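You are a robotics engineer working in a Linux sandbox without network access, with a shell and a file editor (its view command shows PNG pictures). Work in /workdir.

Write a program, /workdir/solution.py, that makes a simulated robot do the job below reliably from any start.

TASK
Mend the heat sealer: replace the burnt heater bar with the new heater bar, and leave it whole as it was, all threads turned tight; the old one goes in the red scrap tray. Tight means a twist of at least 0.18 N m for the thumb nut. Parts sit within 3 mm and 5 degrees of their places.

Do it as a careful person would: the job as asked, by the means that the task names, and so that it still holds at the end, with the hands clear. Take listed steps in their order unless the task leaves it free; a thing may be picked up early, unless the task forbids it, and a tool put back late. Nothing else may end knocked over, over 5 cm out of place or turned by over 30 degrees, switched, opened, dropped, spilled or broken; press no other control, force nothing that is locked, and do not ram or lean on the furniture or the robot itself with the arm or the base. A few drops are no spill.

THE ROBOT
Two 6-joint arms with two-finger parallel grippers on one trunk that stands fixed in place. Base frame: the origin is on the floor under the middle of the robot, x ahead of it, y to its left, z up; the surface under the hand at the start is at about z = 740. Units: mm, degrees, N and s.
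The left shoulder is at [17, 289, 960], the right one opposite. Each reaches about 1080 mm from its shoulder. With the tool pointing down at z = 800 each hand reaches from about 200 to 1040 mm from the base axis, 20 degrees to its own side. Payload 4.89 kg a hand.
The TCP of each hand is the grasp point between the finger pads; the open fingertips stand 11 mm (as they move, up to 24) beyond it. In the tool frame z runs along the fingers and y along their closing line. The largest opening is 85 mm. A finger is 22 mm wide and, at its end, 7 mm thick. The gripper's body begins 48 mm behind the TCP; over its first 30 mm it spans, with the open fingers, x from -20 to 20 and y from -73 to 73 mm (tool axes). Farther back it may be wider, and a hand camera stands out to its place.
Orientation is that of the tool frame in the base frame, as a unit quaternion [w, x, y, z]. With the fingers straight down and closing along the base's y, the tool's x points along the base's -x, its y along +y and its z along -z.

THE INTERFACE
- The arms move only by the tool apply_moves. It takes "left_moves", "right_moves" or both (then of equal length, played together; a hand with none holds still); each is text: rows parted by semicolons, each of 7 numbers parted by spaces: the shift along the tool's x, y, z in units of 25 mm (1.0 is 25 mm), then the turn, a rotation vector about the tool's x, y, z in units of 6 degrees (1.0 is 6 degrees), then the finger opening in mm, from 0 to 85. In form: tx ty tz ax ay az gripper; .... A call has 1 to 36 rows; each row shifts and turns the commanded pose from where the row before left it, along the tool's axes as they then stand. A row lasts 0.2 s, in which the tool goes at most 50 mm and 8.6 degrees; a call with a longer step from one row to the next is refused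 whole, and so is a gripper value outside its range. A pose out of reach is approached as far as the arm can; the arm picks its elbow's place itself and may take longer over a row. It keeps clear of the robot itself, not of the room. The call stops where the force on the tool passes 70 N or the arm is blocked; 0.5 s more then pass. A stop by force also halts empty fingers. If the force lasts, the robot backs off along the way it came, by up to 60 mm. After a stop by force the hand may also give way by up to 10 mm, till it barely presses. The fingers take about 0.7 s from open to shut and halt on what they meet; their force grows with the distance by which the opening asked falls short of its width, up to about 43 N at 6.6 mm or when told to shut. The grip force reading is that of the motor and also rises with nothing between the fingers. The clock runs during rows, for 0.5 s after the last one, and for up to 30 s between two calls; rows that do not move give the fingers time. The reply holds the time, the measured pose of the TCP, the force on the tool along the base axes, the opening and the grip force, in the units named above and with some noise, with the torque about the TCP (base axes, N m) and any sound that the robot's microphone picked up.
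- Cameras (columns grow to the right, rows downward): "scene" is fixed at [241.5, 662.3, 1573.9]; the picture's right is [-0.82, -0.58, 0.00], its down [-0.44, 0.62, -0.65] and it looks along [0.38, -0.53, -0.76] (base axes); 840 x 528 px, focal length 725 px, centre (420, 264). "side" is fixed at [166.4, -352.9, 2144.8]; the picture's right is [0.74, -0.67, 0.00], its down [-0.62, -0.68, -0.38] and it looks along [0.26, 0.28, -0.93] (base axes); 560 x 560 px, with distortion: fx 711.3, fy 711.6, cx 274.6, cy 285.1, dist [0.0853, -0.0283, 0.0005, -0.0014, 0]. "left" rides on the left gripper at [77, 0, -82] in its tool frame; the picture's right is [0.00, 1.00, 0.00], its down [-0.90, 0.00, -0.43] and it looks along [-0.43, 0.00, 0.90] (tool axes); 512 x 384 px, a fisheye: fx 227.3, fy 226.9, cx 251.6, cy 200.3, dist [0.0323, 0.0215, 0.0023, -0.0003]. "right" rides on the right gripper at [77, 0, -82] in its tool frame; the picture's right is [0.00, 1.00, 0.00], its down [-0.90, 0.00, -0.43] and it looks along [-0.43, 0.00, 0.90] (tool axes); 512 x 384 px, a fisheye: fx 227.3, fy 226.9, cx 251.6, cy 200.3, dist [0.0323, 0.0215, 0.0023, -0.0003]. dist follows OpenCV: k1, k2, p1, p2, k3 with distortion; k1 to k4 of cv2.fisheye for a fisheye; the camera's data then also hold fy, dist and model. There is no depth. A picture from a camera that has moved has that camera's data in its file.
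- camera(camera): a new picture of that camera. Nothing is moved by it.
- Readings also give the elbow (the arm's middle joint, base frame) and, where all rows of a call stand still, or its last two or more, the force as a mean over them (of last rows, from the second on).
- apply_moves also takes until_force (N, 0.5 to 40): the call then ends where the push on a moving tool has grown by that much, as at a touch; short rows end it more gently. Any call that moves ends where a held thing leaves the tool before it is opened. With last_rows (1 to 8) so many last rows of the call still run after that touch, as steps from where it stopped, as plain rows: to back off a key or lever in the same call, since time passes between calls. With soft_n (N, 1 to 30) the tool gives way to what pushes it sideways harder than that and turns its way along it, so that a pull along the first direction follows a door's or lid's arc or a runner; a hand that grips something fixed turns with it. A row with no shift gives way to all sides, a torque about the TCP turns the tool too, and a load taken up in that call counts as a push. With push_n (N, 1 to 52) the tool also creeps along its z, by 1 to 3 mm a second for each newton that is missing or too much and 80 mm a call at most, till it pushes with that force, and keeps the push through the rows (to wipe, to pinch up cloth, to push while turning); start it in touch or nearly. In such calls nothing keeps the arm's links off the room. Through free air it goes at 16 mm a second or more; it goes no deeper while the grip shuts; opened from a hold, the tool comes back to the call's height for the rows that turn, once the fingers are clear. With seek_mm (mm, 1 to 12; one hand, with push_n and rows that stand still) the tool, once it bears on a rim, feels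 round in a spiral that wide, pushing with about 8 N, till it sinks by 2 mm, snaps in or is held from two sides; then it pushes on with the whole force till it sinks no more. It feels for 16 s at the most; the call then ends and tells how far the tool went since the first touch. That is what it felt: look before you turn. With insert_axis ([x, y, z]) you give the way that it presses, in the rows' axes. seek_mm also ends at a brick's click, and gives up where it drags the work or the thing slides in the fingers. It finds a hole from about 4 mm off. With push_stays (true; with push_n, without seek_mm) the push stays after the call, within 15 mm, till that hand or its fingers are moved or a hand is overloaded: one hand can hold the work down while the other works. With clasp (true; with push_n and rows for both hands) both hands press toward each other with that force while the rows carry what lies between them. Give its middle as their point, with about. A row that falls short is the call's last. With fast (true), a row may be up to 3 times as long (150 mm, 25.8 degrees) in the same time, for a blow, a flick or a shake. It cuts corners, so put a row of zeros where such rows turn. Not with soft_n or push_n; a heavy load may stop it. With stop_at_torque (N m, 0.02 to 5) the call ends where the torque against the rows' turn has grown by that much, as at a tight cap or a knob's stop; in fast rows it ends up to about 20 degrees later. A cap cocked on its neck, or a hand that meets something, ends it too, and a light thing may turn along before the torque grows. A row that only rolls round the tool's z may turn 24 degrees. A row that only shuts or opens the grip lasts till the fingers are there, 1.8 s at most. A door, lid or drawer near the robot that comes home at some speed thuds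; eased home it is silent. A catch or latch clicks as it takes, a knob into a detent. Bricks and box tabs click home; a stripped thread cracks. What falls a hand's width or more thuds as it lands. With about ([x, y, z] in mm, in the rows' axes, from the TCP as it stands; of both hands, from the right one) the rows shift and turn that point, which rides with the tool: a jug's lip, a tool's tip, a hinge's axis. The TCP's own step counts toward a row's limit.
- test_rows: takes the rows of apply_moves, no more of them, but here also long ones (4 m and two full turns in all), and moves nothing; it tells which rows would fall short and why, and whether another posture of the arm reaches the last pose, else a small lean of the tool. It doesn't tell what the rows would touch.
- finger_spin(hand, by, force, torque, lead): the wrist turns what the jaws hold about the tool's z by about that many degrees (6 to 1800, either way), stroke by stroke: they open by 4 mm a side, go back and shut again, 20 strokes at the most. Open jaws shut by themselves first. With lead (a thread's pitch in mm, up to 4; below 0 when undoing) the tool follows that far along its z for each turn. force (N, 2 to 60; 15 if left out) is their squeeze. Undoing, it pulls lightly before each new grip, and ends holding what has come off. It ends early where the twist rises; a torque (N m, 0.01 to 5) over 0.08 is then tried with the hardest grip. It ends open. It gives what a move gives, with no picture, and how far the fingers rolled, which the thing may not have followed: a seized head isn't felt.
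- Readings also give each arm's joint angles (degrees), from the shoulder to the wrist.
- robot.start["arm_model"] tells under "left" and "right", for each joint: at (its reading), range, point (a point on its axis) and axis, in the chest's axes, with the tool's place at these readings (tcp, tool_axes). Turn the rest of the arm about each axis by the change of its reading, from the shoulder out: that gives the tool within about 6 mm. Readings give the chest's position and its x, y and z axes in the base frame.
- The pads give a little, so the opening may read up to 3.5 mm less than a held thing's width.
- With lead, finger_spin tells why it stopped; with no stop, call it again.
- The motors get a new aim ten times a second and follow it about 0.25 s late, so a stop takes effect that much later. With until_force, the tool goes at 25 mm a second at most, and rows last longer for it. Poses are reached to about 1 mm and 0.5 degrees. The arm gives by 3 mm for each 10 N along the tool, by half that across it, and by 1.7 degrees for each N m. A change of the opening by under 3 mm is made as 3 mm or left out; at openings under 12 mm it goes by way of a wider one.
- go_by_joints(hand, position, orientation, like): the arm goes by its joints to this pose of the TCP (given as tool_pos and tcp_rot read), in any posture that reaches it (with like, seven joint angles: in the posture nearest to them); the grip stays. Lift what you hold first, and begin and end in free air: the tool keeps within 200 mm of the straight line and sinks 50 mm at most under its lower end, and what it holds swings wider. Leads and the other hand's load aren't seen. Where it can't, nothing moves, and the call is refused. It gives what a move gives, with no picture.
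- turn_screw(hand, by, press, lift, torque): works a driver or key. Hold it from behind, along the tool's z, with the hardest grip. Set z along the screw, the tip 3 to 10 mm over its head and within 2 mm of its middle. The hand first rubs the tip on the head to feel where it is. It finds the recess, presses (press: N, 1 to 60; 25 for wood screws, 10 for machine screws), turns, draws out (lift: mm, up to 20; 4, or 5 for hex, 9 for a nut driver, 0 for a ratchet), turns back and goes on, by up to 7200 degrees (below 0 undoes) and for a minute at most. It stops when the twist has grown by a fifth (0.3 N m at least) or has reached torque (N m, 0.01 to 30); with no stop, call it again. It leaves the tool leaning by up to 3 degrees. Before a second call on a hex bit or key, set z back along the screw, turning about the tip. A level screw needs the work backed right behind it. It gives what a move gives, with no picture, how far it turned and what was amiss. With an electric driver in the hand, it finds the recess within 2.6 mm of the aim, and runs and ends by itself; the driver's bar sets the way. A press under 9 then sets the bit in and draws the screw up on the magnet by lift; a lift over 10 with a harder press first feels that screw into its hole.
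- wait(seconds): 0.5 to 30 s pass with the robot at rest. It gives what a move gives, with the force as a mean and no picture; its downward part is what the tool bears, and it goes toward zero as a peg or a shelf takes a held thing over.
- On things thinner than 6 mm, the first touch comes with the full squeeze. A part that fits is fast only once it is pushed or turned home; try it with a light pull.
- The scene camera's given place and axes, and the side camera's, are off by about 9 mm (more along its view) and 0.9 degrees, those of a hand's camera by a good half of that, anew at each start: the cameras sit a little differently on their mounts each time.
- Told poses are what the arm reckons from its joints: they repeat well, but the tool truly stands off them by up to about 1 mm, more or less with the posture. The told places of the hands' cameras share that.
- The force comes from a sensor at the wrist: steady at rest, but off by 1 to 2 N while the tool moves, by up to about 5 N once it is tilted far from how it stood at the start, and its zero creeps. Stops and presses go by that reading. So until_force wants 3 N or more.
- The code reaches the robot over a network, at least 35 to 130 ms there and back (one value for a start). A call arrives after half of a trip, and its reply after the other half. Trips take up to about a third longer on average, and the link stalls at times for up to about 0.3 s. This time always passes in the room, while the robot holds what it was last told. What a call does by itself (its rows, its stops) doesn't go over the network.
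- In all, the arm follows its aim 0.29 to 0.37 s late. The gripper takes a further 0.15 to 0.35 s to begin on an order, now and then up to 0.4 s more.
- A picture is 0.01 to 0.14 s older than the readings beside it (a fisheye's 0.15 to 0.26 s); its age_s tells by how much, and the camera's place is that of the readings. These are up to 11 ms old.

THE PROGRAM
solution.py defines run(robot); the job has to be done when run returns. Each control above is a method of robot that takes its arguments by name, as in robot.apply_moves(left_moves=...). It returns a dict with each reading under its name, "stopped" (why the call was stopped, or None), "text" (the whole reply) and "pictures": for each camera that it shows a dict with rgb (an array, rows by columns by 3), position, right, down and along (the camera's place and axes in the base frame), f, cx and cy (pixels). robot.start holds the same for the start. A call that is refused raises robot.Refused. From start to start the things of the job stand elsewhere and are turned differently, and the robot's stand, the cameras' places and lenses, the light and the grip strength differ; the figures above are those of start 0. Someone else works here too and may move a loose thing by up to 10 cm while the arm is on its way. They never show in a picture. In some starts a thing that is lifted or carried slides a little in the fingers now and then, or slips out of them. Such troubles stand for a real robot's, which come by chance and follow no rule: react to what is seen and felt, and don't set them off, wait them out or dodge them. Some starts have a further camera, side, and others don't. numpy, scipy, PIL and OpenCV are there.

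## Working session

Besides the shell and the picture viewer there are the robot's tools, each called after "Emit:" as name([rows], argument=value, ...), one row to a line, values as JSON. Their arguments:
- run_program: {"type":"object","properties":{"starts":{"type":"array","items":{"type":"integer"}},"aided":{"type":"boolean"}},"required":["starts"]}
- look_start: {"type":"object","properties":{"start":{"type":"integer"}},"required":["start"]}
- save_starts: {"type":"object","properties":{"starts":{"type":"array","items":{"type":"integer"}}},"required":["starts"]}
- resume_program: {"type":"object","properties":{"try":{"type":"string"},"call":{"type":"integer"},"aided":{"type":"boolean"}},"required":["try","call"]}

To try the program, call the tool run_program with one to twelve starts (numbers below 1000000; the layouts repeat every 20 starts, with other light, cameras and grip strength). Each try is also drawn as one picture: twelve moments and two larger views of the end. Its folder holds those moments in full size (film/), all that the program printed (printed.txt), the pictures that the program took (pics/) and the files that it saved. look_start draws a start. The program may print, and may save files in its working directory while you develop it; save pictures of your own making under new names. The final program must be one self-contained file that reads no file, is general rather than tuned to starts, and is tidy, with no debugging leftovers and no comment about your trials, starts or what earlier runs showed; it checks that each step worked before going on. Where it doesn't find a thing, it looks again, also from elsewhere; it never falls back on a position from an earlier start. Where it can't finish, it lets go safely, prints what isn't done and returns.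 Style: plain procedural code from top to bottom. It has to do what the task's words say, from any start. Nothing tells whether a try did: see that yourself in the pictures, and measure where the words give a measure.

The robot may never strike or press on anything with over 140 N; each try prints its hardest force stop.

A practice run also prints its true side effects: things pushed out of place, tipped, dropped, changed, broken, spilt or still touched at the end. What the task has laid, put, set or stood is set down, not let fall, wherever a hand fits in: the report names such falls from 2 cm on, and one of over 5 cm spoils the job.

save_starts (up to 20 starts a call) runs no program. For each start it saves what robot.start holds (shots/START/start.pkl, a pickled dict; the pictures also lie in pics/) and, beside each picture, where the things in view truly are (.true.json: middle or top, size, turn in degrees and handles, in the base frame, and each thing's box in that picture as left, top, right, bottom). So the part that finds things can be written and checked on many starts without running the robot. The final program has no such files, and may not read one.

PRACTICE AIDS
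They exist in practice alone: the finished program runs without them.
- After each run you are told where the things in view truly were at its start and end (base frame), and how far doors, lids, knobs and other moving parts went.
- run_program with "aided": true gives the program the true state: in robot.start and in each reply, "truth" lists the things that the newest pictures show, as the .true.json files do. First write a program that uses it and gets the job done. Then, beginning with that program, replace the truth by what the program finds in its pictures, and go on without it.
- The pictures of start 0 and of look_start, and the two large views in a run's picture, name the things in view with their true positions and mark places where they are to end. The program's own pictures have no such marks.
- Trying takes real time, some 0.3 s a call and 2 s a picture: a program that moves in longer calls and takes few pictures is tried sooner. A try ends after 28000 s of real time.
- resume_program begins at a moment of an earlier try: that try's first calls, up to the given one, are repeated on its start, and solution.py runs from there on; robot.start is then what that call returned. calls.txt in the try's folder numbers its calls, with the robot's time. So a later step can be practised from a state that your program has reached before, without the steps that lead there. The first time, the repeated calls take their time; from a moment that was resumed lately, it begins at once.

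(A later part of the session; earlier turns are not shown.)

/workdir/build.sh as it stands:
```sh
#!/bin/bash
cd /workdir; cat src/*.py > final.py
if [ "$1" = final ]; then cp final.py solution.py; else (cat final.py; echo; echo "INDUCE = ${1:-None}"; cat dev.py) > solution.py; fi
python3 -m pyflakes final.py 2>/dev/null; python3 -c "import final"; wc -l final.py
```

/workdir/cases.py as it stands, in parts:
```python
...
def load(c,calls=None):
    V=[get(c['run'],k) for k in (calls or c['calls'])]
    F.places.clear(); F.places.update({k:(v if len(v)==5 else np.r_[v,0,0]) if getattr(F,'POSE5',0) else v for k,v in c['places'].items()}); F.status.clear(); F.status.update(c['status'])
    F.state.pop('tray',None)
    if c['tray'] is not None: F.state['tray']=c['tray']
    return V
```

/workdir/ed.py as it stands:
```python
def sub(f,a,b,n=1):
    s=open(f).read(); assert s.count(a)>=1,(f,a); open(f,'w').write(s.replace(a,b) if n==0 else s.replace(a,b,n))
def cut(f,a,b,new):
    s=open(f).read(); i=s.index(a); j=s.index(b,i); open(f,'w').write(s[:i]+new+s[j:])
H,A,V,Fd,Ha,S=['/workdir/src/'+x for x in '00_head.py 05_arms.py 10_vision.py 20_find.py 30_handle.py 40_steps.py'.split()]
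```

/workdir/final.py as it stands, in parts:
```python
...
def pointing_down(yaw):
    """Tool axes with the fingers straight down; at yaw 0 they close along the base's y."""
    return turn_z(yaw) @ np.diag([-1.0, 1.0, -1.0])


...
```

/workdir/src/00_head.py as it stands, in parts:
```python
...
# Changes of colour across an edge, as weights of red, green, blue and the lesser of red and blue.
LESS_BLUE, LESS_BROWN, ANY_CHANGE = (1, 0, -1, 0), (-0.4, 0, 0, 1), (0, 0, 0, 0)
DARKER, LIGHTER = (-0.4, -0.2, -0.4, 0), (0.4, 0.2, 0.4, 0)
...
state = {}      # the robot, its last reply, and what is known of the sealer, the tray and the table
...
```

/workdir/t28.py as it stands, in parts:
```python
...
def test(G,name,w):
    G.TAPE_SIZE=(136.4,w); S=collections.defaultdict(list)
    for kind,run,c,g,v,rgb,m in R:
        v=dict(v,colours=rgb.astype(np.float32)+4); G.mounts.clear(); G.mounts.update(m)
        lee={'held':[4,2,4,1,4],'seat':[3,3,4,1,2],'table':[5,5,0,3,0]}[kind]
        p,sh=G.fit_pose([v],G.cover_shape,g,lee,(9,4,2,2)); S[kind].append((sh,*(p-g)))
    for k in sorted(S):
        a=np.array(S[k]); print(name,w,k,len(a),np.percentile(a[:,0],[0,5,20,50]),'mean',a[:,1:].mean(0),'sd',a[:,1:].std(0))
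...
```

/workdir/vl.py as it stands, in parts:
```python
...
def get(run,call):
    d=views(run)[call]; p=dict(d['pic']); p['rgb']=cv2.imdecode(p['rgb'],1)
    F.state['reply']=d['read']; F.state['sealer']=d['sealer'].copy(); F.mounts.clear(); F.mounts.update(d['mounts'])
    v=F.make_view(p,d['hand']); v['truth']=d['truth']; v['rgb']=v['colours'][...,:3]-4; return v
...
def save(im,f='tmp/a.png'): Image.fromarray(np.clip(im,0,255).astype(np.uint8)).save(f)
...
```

View /workdir/tmp/a.png

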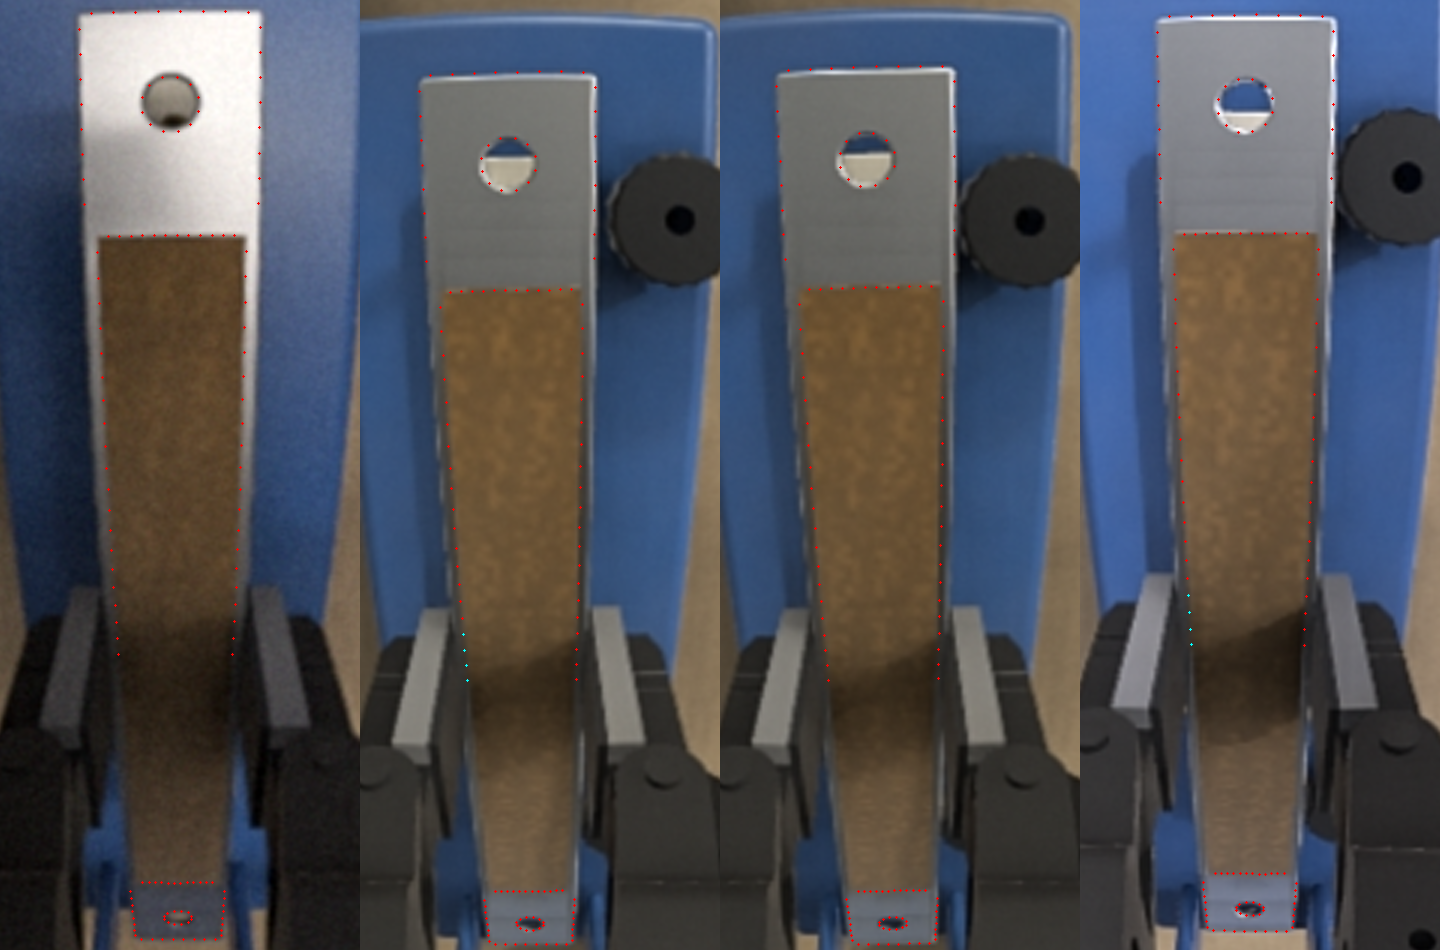

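```bash
cd /workdir; cat > t32.py <<'E'
from t28 import *
for k in (0.7,0.85,1.0):
    F.LESS_BROWN=(-k,0,0,1)
    for w in (19.3,): test(F,k,w)
F.LESS_BROWN=(-0.85,0,0,1)
for w in (18.8,19.7): test(F,0.85,w)
E
python3 t32.py
```

```text
0.7 19.3 held 85 [0.68 0.74 0.8  0.85] mean [ 0.26 -0.04  0.18  0.08  0.15] sd [0.54 0.65 0.42 0.29 0.64]
0.7 19.3 seat 56 [0.78 0.8  0.85 0.86] mean [ 0.04 -0.06  1.36  0.13  0.91] sd [0.29 0.44 0.88 0.25 0.65]
0.7 19.3 table 163 [0.64 0.74 0.88 0.93] mean [ 0.08 -0.04  0.    0.22  0.  ] sd [0.58 0.62 0.   0.37 0.  ]
0.85 19.3 held 85 [0.67 0.74 0.79 0.85] mean [ 0.27 -0.05  0.18  0.08  0.14] sd [0.54 0.65 0.41 0.29 0.63]
0.85 19.3 seat 56 [0.74 0.8  0.85 0.86] mean [ 0.04 -0.07  1.37  0.13  0.93] sd [0.29 0.44 0.94 0.25 0.63]
0.85 19.3 table 163 [0.65 0.72 0.88 0.92] mean [ 0.08 -0.06  0.    0.22  0.  ] sd [0.58 0.63 0.   0.37 0.  ]
1.0 19.3 held 85 [0.67 0.74 0.78 0.83] mean [ 0.3  -0.05  0.21  0.08  0.17] sd [0.54 0.65 0.41 0.29 0.62]
1.0 19.3 seat 56 [0.73 0.79 0.83 0.86] mean [ 0.05 -0.09  1.45  0.13  1.  ] sd [0.3  0.44 1.   0.25 0.57]
1.0 19.3 table 163 [0.62 0.7  0.84 0.92] mean [ 0.11 -0.09  0.    0.22  0.  ] sd [0.58 0.63 0.   0.37 0.  ]
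0.85 18.8 held 85 [0.67 0.77 0.81 0.86] mean [ 0.27 -0.05  0.51  0.07  0.36] sd [0.54 0.64 0.41 0.29 0.63]
0.85 18.8 seat 56 [0.74 0.79 0.85 0.86] mean [ 0.02 -0.06  1.92  0.12  1.27] sd [0.31 0.44 1.03 0.25 0.69]
0.85 18.8 table 163 [0.65 0.72 0.88 0.92] mean [ 0.09 -0.08  0.    0.21  0.  ] sd [0.58 0.63 0.   0.37 0.  ]
0.85 19.7 held 85 [0.69 0.75 0.78 0.83] mean [ 0.26 -0.02  0.02  0.1   0.04] sd [0.54 0.67 0.41 0.29 0.63]
0.85 19.7 seat 56 [0.76 0.8  0.85 0.86] mean [ 0.05 -0.07  0.94  0.13  0.64] sd [0.28 0.44 0.84 0.25 0.57]
0.85 19.7 table 163 [0.65 0.72 0.86 0.92] mean [ 0.08 -0.02  0.    0.23  0.  ] sd [0.58 0.63 0.   0.37 0.  ]
```

```bash
cd /workdir; python3 - <<'E'
from ed import *
sub(H,"(-0.4, 0, 0, 1)","(-0.7, 0, 0, 1)")
E
./build.sh final; cat > t33.py <<'E'
import json,glob,numpy as np,final as F,io,contextlib
with contextlib.redirect_stdout(io.StringIO()): from t30 import gap
for n in range(20):
    T={}
    for f in glob.glob(f'shots/{n}/**/*.true.json',recursive=True):
        d=json.load(open(f)); d=d if isinstance(d,list) else d.get('things',d.get('truth'))
        for t in d:
            if 'centre' in t: T[t['name'][:3]]=t
    c=np.array([*T['jaw']['centre'][:2],796]) if 'jaw' in T else None
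    b=np.array(T['new']['centre']) if 'new' in T else None
    if c is None or b is None: print(n,list(T)); continue
    lf=np.array(T['lea']['centre'])-c if 'lea' in T else None
    print(n,c[:2],'bar',(b-c)[:2],T['new']['yaw'],gap('right',np.r_[b[:2],766],F.pointing_down(0),c),'|',gap('left',np.r_[b[:2],766],F.pointing_down(0),c),'far nut',gap('right',c+[85,0,40],F.pointing_down(0),c),'leaflet',lf)
E
python3 t33.py; sed -n '/^\[205 /,/^\[214 /p' runs/022_start3/log.txt | cut -c1-170 | grep -v camera
```

```text
1519 final.py
0 [ 530. -100.] bar [ -46. -167.] 135.0 r e132 w  90 g269 | l e 63 w  90 g239 far nut r e 97 w  90 g 80 leaflet [351. 363.  77.]
1 [530. -50.] bar [  66. -185.] -63.0 r e113 w  90 g210 | l e 51 w  90 g163 far nut r e 92 w  90 g 80 leaflet [377. 390.  77.]
2 [530. -50.] bar [  72. -161.] 28.0 r e110 w  90 g186 | l e 56 w  90 g159 far nut r e 92 w  90 g 80 leaflet [342. 388.  77.]
3 [ 430. -100.] bar [ -55. -181.] 180.0 r e149 w  90 g285 | l e-73 w  90 g231 far nut r e112 w  90 g 80 leaflet [298. 281.  77.]
4 [530. -50.] bar [  -8. -161.] -118.0 r e123 w  90 g236 | l e 69 w  90 g218 far nut r e 92 w  90 g 80 leaflet [347. 366.  77.]
5 [530.   0.] bar [ -13. -137.] -56.0 r e118 w  90 g225 | l e 84 w  90 g225 far nut r e 87 w  90 g 80 leaflet [353. 229.  77.]
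6 [530.  50.] bar [  22. -154.] 35.0 r e110 w  90 g210 | l e 84 w  90 g210 far nut r e 80 w  90 g 80 leaflet [338. 360.  77.]
7 [580. -50.] bar [ -70. -228.] -174.0 r e129 w  90 g327 | l e 56 w  90 g271 far nut r e 84 w  90 g 80 leaflet None
8 [530.   0.] bar [ -52. -194.] 102.0 r e128 w  90 g291 | l e 79 w  90 g255 far nut r e 87 w  90 g 80 leaflet [304. 428.  77.]
9 [430.  50.] bar [  28. -153.] -74.0 r e123 w  90 g205 | l e 96 w  90 g195 far nut r e 95 w  90 g 80 leaflet [355. 209.  77.]
10 [430.  50.] bar [  72. -217.] 153.0 r e122 w  90 g236 | l e 80 w  90 g163 far nut r e 95 w  90 g 80 leaflet [296. 391.  77.]
11 [530.   0.] bar [ -57. -235.] -167.0 r e132 w  90 g323 | l e 71 w  90 g262 far nut r e 87 w  90 g 80 leaflet [336. 252.  77.]
12 [580. -50.] bar [88. 91.] 104.0 r e-74 w  90 g119 | l e 84 w  90 g119 far nut r e 84 w  90 g 80 leaflet [263. 430.  77.]
13 [580.   0.] bar [ -11. -225.] -171.0 r e116 w  90 g286 | l e 59 w  90 g234 far nut r e 78 w  90 g 80 leaflet [299. 381.  77.]
14 [430.   0.] bar [ 107. -112.] -83.0 r e113 w  90 g126 | l e 85 w  90 g126 far nut r e101 w  90 g 80 leaflet [335. 317.  77.]
15 [ 580. -100.] bar [-163.  -54.] 174.0 r e133 w  90 g332 | l e 93 w  90 g332 far nut r e 89 w  90 g 80 leaflet None
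16 [530. 100.] bar [ 149. -130.] 99.0 r e 81 w  90 g131 | l e 73 w  90 g131 far nut r e-72 w  90 g 80 leaflet None
17 [530. -50.] bar [   3. -162.] 77.0 r e121 w  90 g229 | l e 67 w  90 g210 far nut r e 92 w  90 g 80 leaflet [287. 367.  77.]
18 [ 530. -100.] bar [  89. -258.] 68.0 r e113 w  90 g269 | l e -0 w  89 g159! far nut r e 97 w  90 g 80 leaflet [279. 399.  77.]
19 [530. 100.] bar [  71. -213.] -61.0 r e103 w  90 g233 | l e 75 w  90 g181 far nut r e-72 w  90 g 80 leaflet [324. 393.  77.]
[205 t422]    upright_pose (view, cover, ([ 441.22 -191.07  753.7     0.      0.  ], [ 435.22 -189.07  765.7     0.      0.  ])) -> None
[205 t422]    upright_pose (view, new bar, ([ 435.22 -189.07  765.7     0.      0.  ], [ 375.33 -281.75  751.7   -90.09    0.  ])) -> [ 375.19 -282.25  751.7   -90.05    
[205 t422]    spot_part (view, cover, [ 441.22 -191.07  753.7     0.      0.  ]) -> ([ 435.22 -189.07  765.7     0.      0.  ], False)
[205 t422]    inspect  -> ([ 435.22 -189.07  765.7     0.      0.  ], False)
[205 t422]    note (cover, loose, [ 435.22 -189.07  765.7     0.      0.  ]) -> None
[205 t422]    find_part  -> ([ 435.22 -189.07  765.7     0.      0.  ], False)
[206 t424] r n2  [441.8, -190.7, 831.1] e [-0.1  0.   0.1] yaw-0.1 F [0.1, 0.0, 0.4] T [-0.02, 0.03, 0.01] w 85.1  
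[207 t429] r n18  [429.6, 79.5, 1016.0] e [-0.9 -0.1  0.3] yaw0.3 F [-0.2, -0.1, 0.3] T [0.01, -0.01, 0.04] w 85.1  
[209 t431] r n2  [429.6, 79.5, 1016.0] e [0. 0. 0.] yaw0.3 F [-0.1, 0.0, 0.4] T [0.01, 0.0, 0.03] w 32.0  
[210 t435] r n18  [434.4, -189.0, 810.2] e [-0.8  0.1 -0.3] yaw-0.1 F [0.2, 0.1, 0.6] T [-0.01, 0.04, 0.02] w 32.0  
[211 t436] r n3  [435.3, -189.0, 806.9] e [0.1 0.1 0.4] yaw-0.1 F [0.2, 0.3, 0.3] T [-0.05, 0.03, 0.02] w 32.0  
[212 t439] r n10 {'until_force': 6} [435.4, -189.1, 777.8] e [ 0.1 -0.1 -0.4] yaw-0.1 F [0.2, 0.6, 0.5] T [-0.08, 0.03, 0.03] w 32.0  
[212 t439]    reach_round (right, cover, [ 435.22 -189.07  778.2 ], 0.00) -> None
[213 t440] r n2  [437.0, -188.7, 785.3] e [1.7 0.3 7.1] yaw-0.1 F [-0.7, -1.0, 21.3] T [-0.19, 0.16, 0.01] w 0.0  
[214 t443] r n2  [436.9, -188.8, 786.7] e [1.6 0.2 8.5] yaw-0.1 F [-0.2, 0.2, 0.4] T [-0.03, 0.01, 0.02] w 32.0  
```

```bash
cd /workdir; cat > t25.py <<'E'
from vl import *
ims=[]
for run,c in (('022_start3',205),('022_start3',232),('022_start3',328),('022_start12',0),('022_start12',1),('022_start5',0)):
    if c<2:
        L=[int(l[1:].split()[0]) for l in open(f'runs/{run}/log.txt') if 'spot_part (view, '+('burnt' if run[-2:]=='12' else 'cover') in l]; print(L[:12]); c=L[c]
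    v=get(run,c); print(c,[(t['name'][:3],t['centre'],t.get('yaw'),t.get('tilt')) for t in v['truth'] if 'centre' in t and t['name'][:3] in('jaw','bur','new')],F.state['sealer'])
    ims.append(v['rgb'])
save(np.vstack([np.hstack(ims[:3]),np.hstack(ims[3:])]))
E
python3 t25.py; ./lg.sh 022_start12 215 300 | cut -c1-150 | head -40
```

```text
205 [('new', [375.0, -281.0, 746.0], 180.0, 0), ('jaw', [437.0, -187.0, 752.0], -89.0, 35), ('bur', [430.0, -100.0, 802.0], -90.0, 0)] [ 430.48 -100.36  795.7    -0.02    0.  ]
232 [('new', [375.0, -281.0, 746.0], 180.0, 0), ('jaw', [437.0, -185.0, 752.0], -90.0, 35)] [429.48 -95.16 795.7   -1.77   0.  ]
328 [('new', [375.0, -281.0, 746.0], 180.0, 0), ('jaw', [437.0, -185.0, 752.0], -90.0, 35)] [429.5  -94.96 795.7   -1.77   0.  ]
[270, 273, 276, 279, 282, 292, 294, 296, 298, 326, 343, 346]
270 [('new', [668.0, 39.0, 746.0], 106.0, 0), ('jaw', [580.0, -178.0, 747.0], -90.0, 0), ('bur', [583.0, 16.0, 758.0], 91.0, 180)] [578.94 -50.07 795.6    0.39   0.  ]
[270, 273, 276, 279, 282, 292, 294, 296, 298, 326, 343, 346]
273 [('new', [668.0, 39.0, 746.0], 106.0, 0), ('jaw', [580.0, -178.0, 747.0], -90.0, 0), ('bur', [583.0, 16.0, 758.0], 91.0, 180)] [578.94 -50.07 795.6    0.39   0.  ]
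[207, 224, 250, 285, 293, 295, 324, 341, 368]
207 [('new', [517.0, -137.0, 746.0], -56.0, 0), ('jaw', [557.0, -156.0, 747.0], 113.0, 180), ('bur', [530.0, 0.0, 802.0], -90.0, 0)] [529.98   1.47 796.5    0.19   0.  ]
[221] bring_in -> None
[221] >> scrap (left, burnt bar)
[234] l n9 {uf: 6} [579.2, -50.5, 822.2] yaw0.3 F [-0.4, -0.3, 0.9] w 25.7
[236] l n10 {uf: 12} [579.2, -50.1, 851.6] yaw0.3 F [-0.4, 0, -0.3] w 16.0
[237] >> scrap (left, burnt bar)
[240] cam bur[583, 16, 758]y91.0 t180 new[668, 39, 746]y106.0 t0
[246] is_seated (left, burnt bar) -> False
[246] >> survey (left, burnt bar, [588.9 111.2 751.6 0.2 0. ])
[253] >> survey (left, burnt bar, [ 577.7 129.9 1015.6 ])
[260] >> survey (left, burnt bar, [ 598.9 -49.9 1015.6 ])
[270] spot_part -> (None, False)
[273] spot_part -> (None, False)
[276] spot_part -> (None, False)
[279] spot_part -> (None, False)
[282] spot_part -> (None, False)
[282] >> survey (left, burnt bar, [ 588.8 -206.6 1015.6 ])
[292] spot_part -> ([622.1 -11.4 833.6 -15. 0. ], False)
[294] spot_part -> ([637.3 -10.0 833.6 -18. 0. ], False)
[296] spot_part -> ([651.1 -13.2 821.6 -21. 0. ], False)
[298] spot_part -> ([651.1 -13.2 821.6 -21. 0. ], False)
```

View /workdir/tmp/a.png

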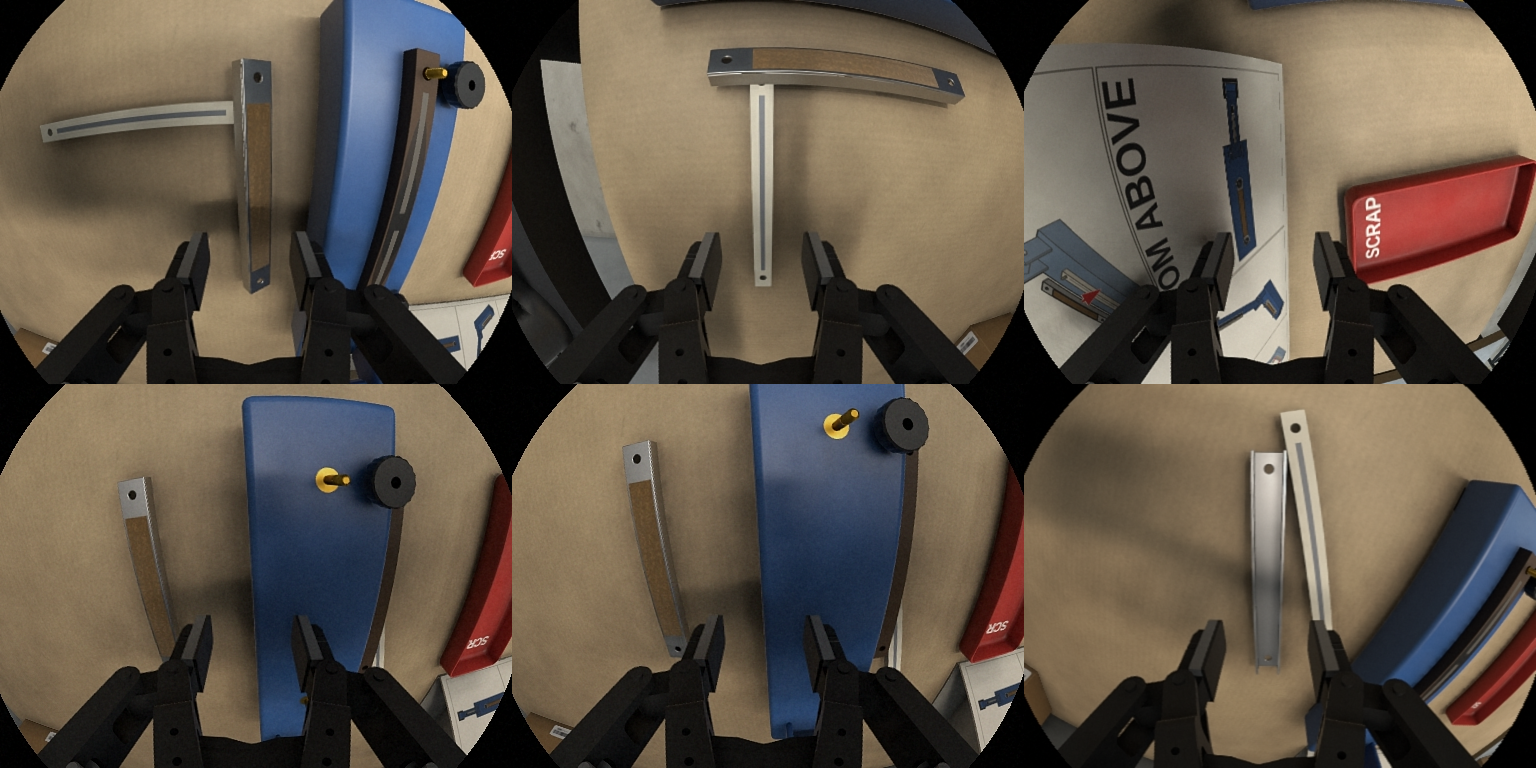

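```bash
cd /workdir; cat > t34.py <<'E'
import numpy as np,final as F,io,contextlib
with contextlib.redirect_stdout(io.StringIO()): from t30 import ik,fk,M
def gap(h,p,c):
    q,cost=ik(h,p,F.pointing_down(0)); P,t,_=fk(h,q); chain=P[3:7]; pts=np.vstack([np.linspace(a,b,12) for a,b in zip(chain,chain[1:])])
    arm=np.linspace([165,0,50],[330,0,320],30)+c
    return np.linalg.norm(pts[:,None]-arm,axis=-1).min()
for c in ([430,-100,796],[580,-50,796],[430,100,796]):
    print(c)
    for x in (50,90,130,170,200): print(x,[int(gap('right',np.array(c)+[x,y,-30],c)) for y in (-130,-80,0,80,130,180,230)])
print('touch',gap('right',np.array([657,110,818]),[429,-95,796]),gap('right',np.array([629,88,847]),[429,-95,796]),gap('left',np.array([566,-241,796]),[430,-100,796]))
E
python3 t34.py; ./lg.sh 022_start5 190 372 | grep -v "uf:" | cut -c1-165 | head -50
```

```text
[430, -100, 796]
50 [184, 153, 130, 153, 184, 183, 187]
90 [161, 125, 96, 125, 161, 154, 161]
130 [144, 101, 62, 101, 136, 125, 135]
170 [133, 84, 28, 84, 106, 96, 110]
200 [130, 80, 5, 77, 85, 74, 94]
[580, -50, 796]
50 [184, 153, 130, 153, 184, 193, 197]
90 [161, 125, 96, 125, 161, 163, 169]
130 [144, 101, 62, 101, 141, 132, 142]
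170 [133, 84, 28, 84, 111, 102, 116]
200 [130, 80, 5, 77, 88, 79, 98]
[430, 100, 796]
50 [184, 153, 130, 153, 163, 156, 167]
90 [161, 125, 96, 125, 135, 127, 140]
130 [144, 101, 62, 101, 107, 98, 115]
170 [133, 84, 28, 84, 79, 69, 92]
200 [130, 80, 5, 72, 59, 48, 72]
touch 85.36497282400829 114.90966476239282 114.47859073974142
[191] INDUCED DROP cover
[191] >> take_off (right, cover)
[194] cam bur[530, 0, 802]y-90.0 t0 jaw[557, -156, 747]y113.0 t180
[197] is_seated (right, cover) -> False
[197] >> survey (right, cover, [ 565.6 -204.4 754.5 0.3 0. ])
[207] spot_part -> ([ 555.2 -156.5 754.5 24. 0. ], False)
[216] >> lay_aside (right, ([529.5 129.4 740.5 ], [469.5 133.2 740.5 ], [589.5 129.6 740.5 ]))
[224] cam jaw[532, 129, 747]y90.0 t180
[224] spot_part -> ([528.1 129.3 754.5 0. 0. ], False)
[230] >> turn_over (right)
[240] >> lay_aside (left)
[247] turn_over -> None
[250] cam jaw[535, 128, 751]y-90.0 t90
[250] spot_part -> ([535.9 129.1 766.5 0. 0. ], False)
[256] >> turn_over (right)
[266] >> lay_aside (left)
[269] >> take_off (right, cover)
[272] cam jaw[530, 58, 747]y88.0 t180
[275] is_seated (right, cover) -> False
[275] >> survey (right, cover, [482.0 132.6 754.5 0.3 0. ])
[285] spot_part -> ([527.1 59.6 754.5 -3. 0. ], False)
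[285] >> drag_clear (right, cover, [527.1 59.6 754.5 -3. 0. ])
[285] plan_drag (cover, [527.1 59.6 754.5 -3. 0. ]) -> [ 2.0 39.9 0. ]
[289] r n12 {push_n: 7} [528.7, 103.3, 766] yaw87.2 F [1.4, -0.6, 0.3] w 0.0
[293] cam jaw[532, 76, 751]y-92.0 t90
[293] spot_part -> ([532.0 77.3 766.5 -3. 0. ], False)
[295] spot_part -> ([532.0 77.3 766.5 -3. 0. ], False)
[304] >> lay_aside (right, ([597.6 145.2 740.5 ], [529.6 145. 740.5 ], [469.6 144.7 740.5 ]))
[308] INDUCED DROP cover
[308] >> take_off (right, cover)
[311] cam jaw[597, 114, 747]y91.0 t180
[314] is_seated (right, cover) -> False
[314] >> survey (right, cover, [596.1 146.4 754.5 0.2 0. ])
[324] spot_part -> ([592.1 115.4 754.5 0. 0. ], False)
[333] >> lay_aside (right, ([528.6 397.3 740.5 ], [464.6 397.1 740.5 ], [576.5 433.5 740.5 ]))
[341] spot_part -> ([533.1 362.9 754.5 0. 0. ], False)
[347] >> turn_over (right)
[357] >> lay_aside (left)
[364] turn_over -> None
[368] cam jaw[534, 396, 751]y-90.0 t90
[368] spot_part -> ([532.9 396.9 766.5 0. 0. ], False)
[371] >> take_off (right, cover)
```

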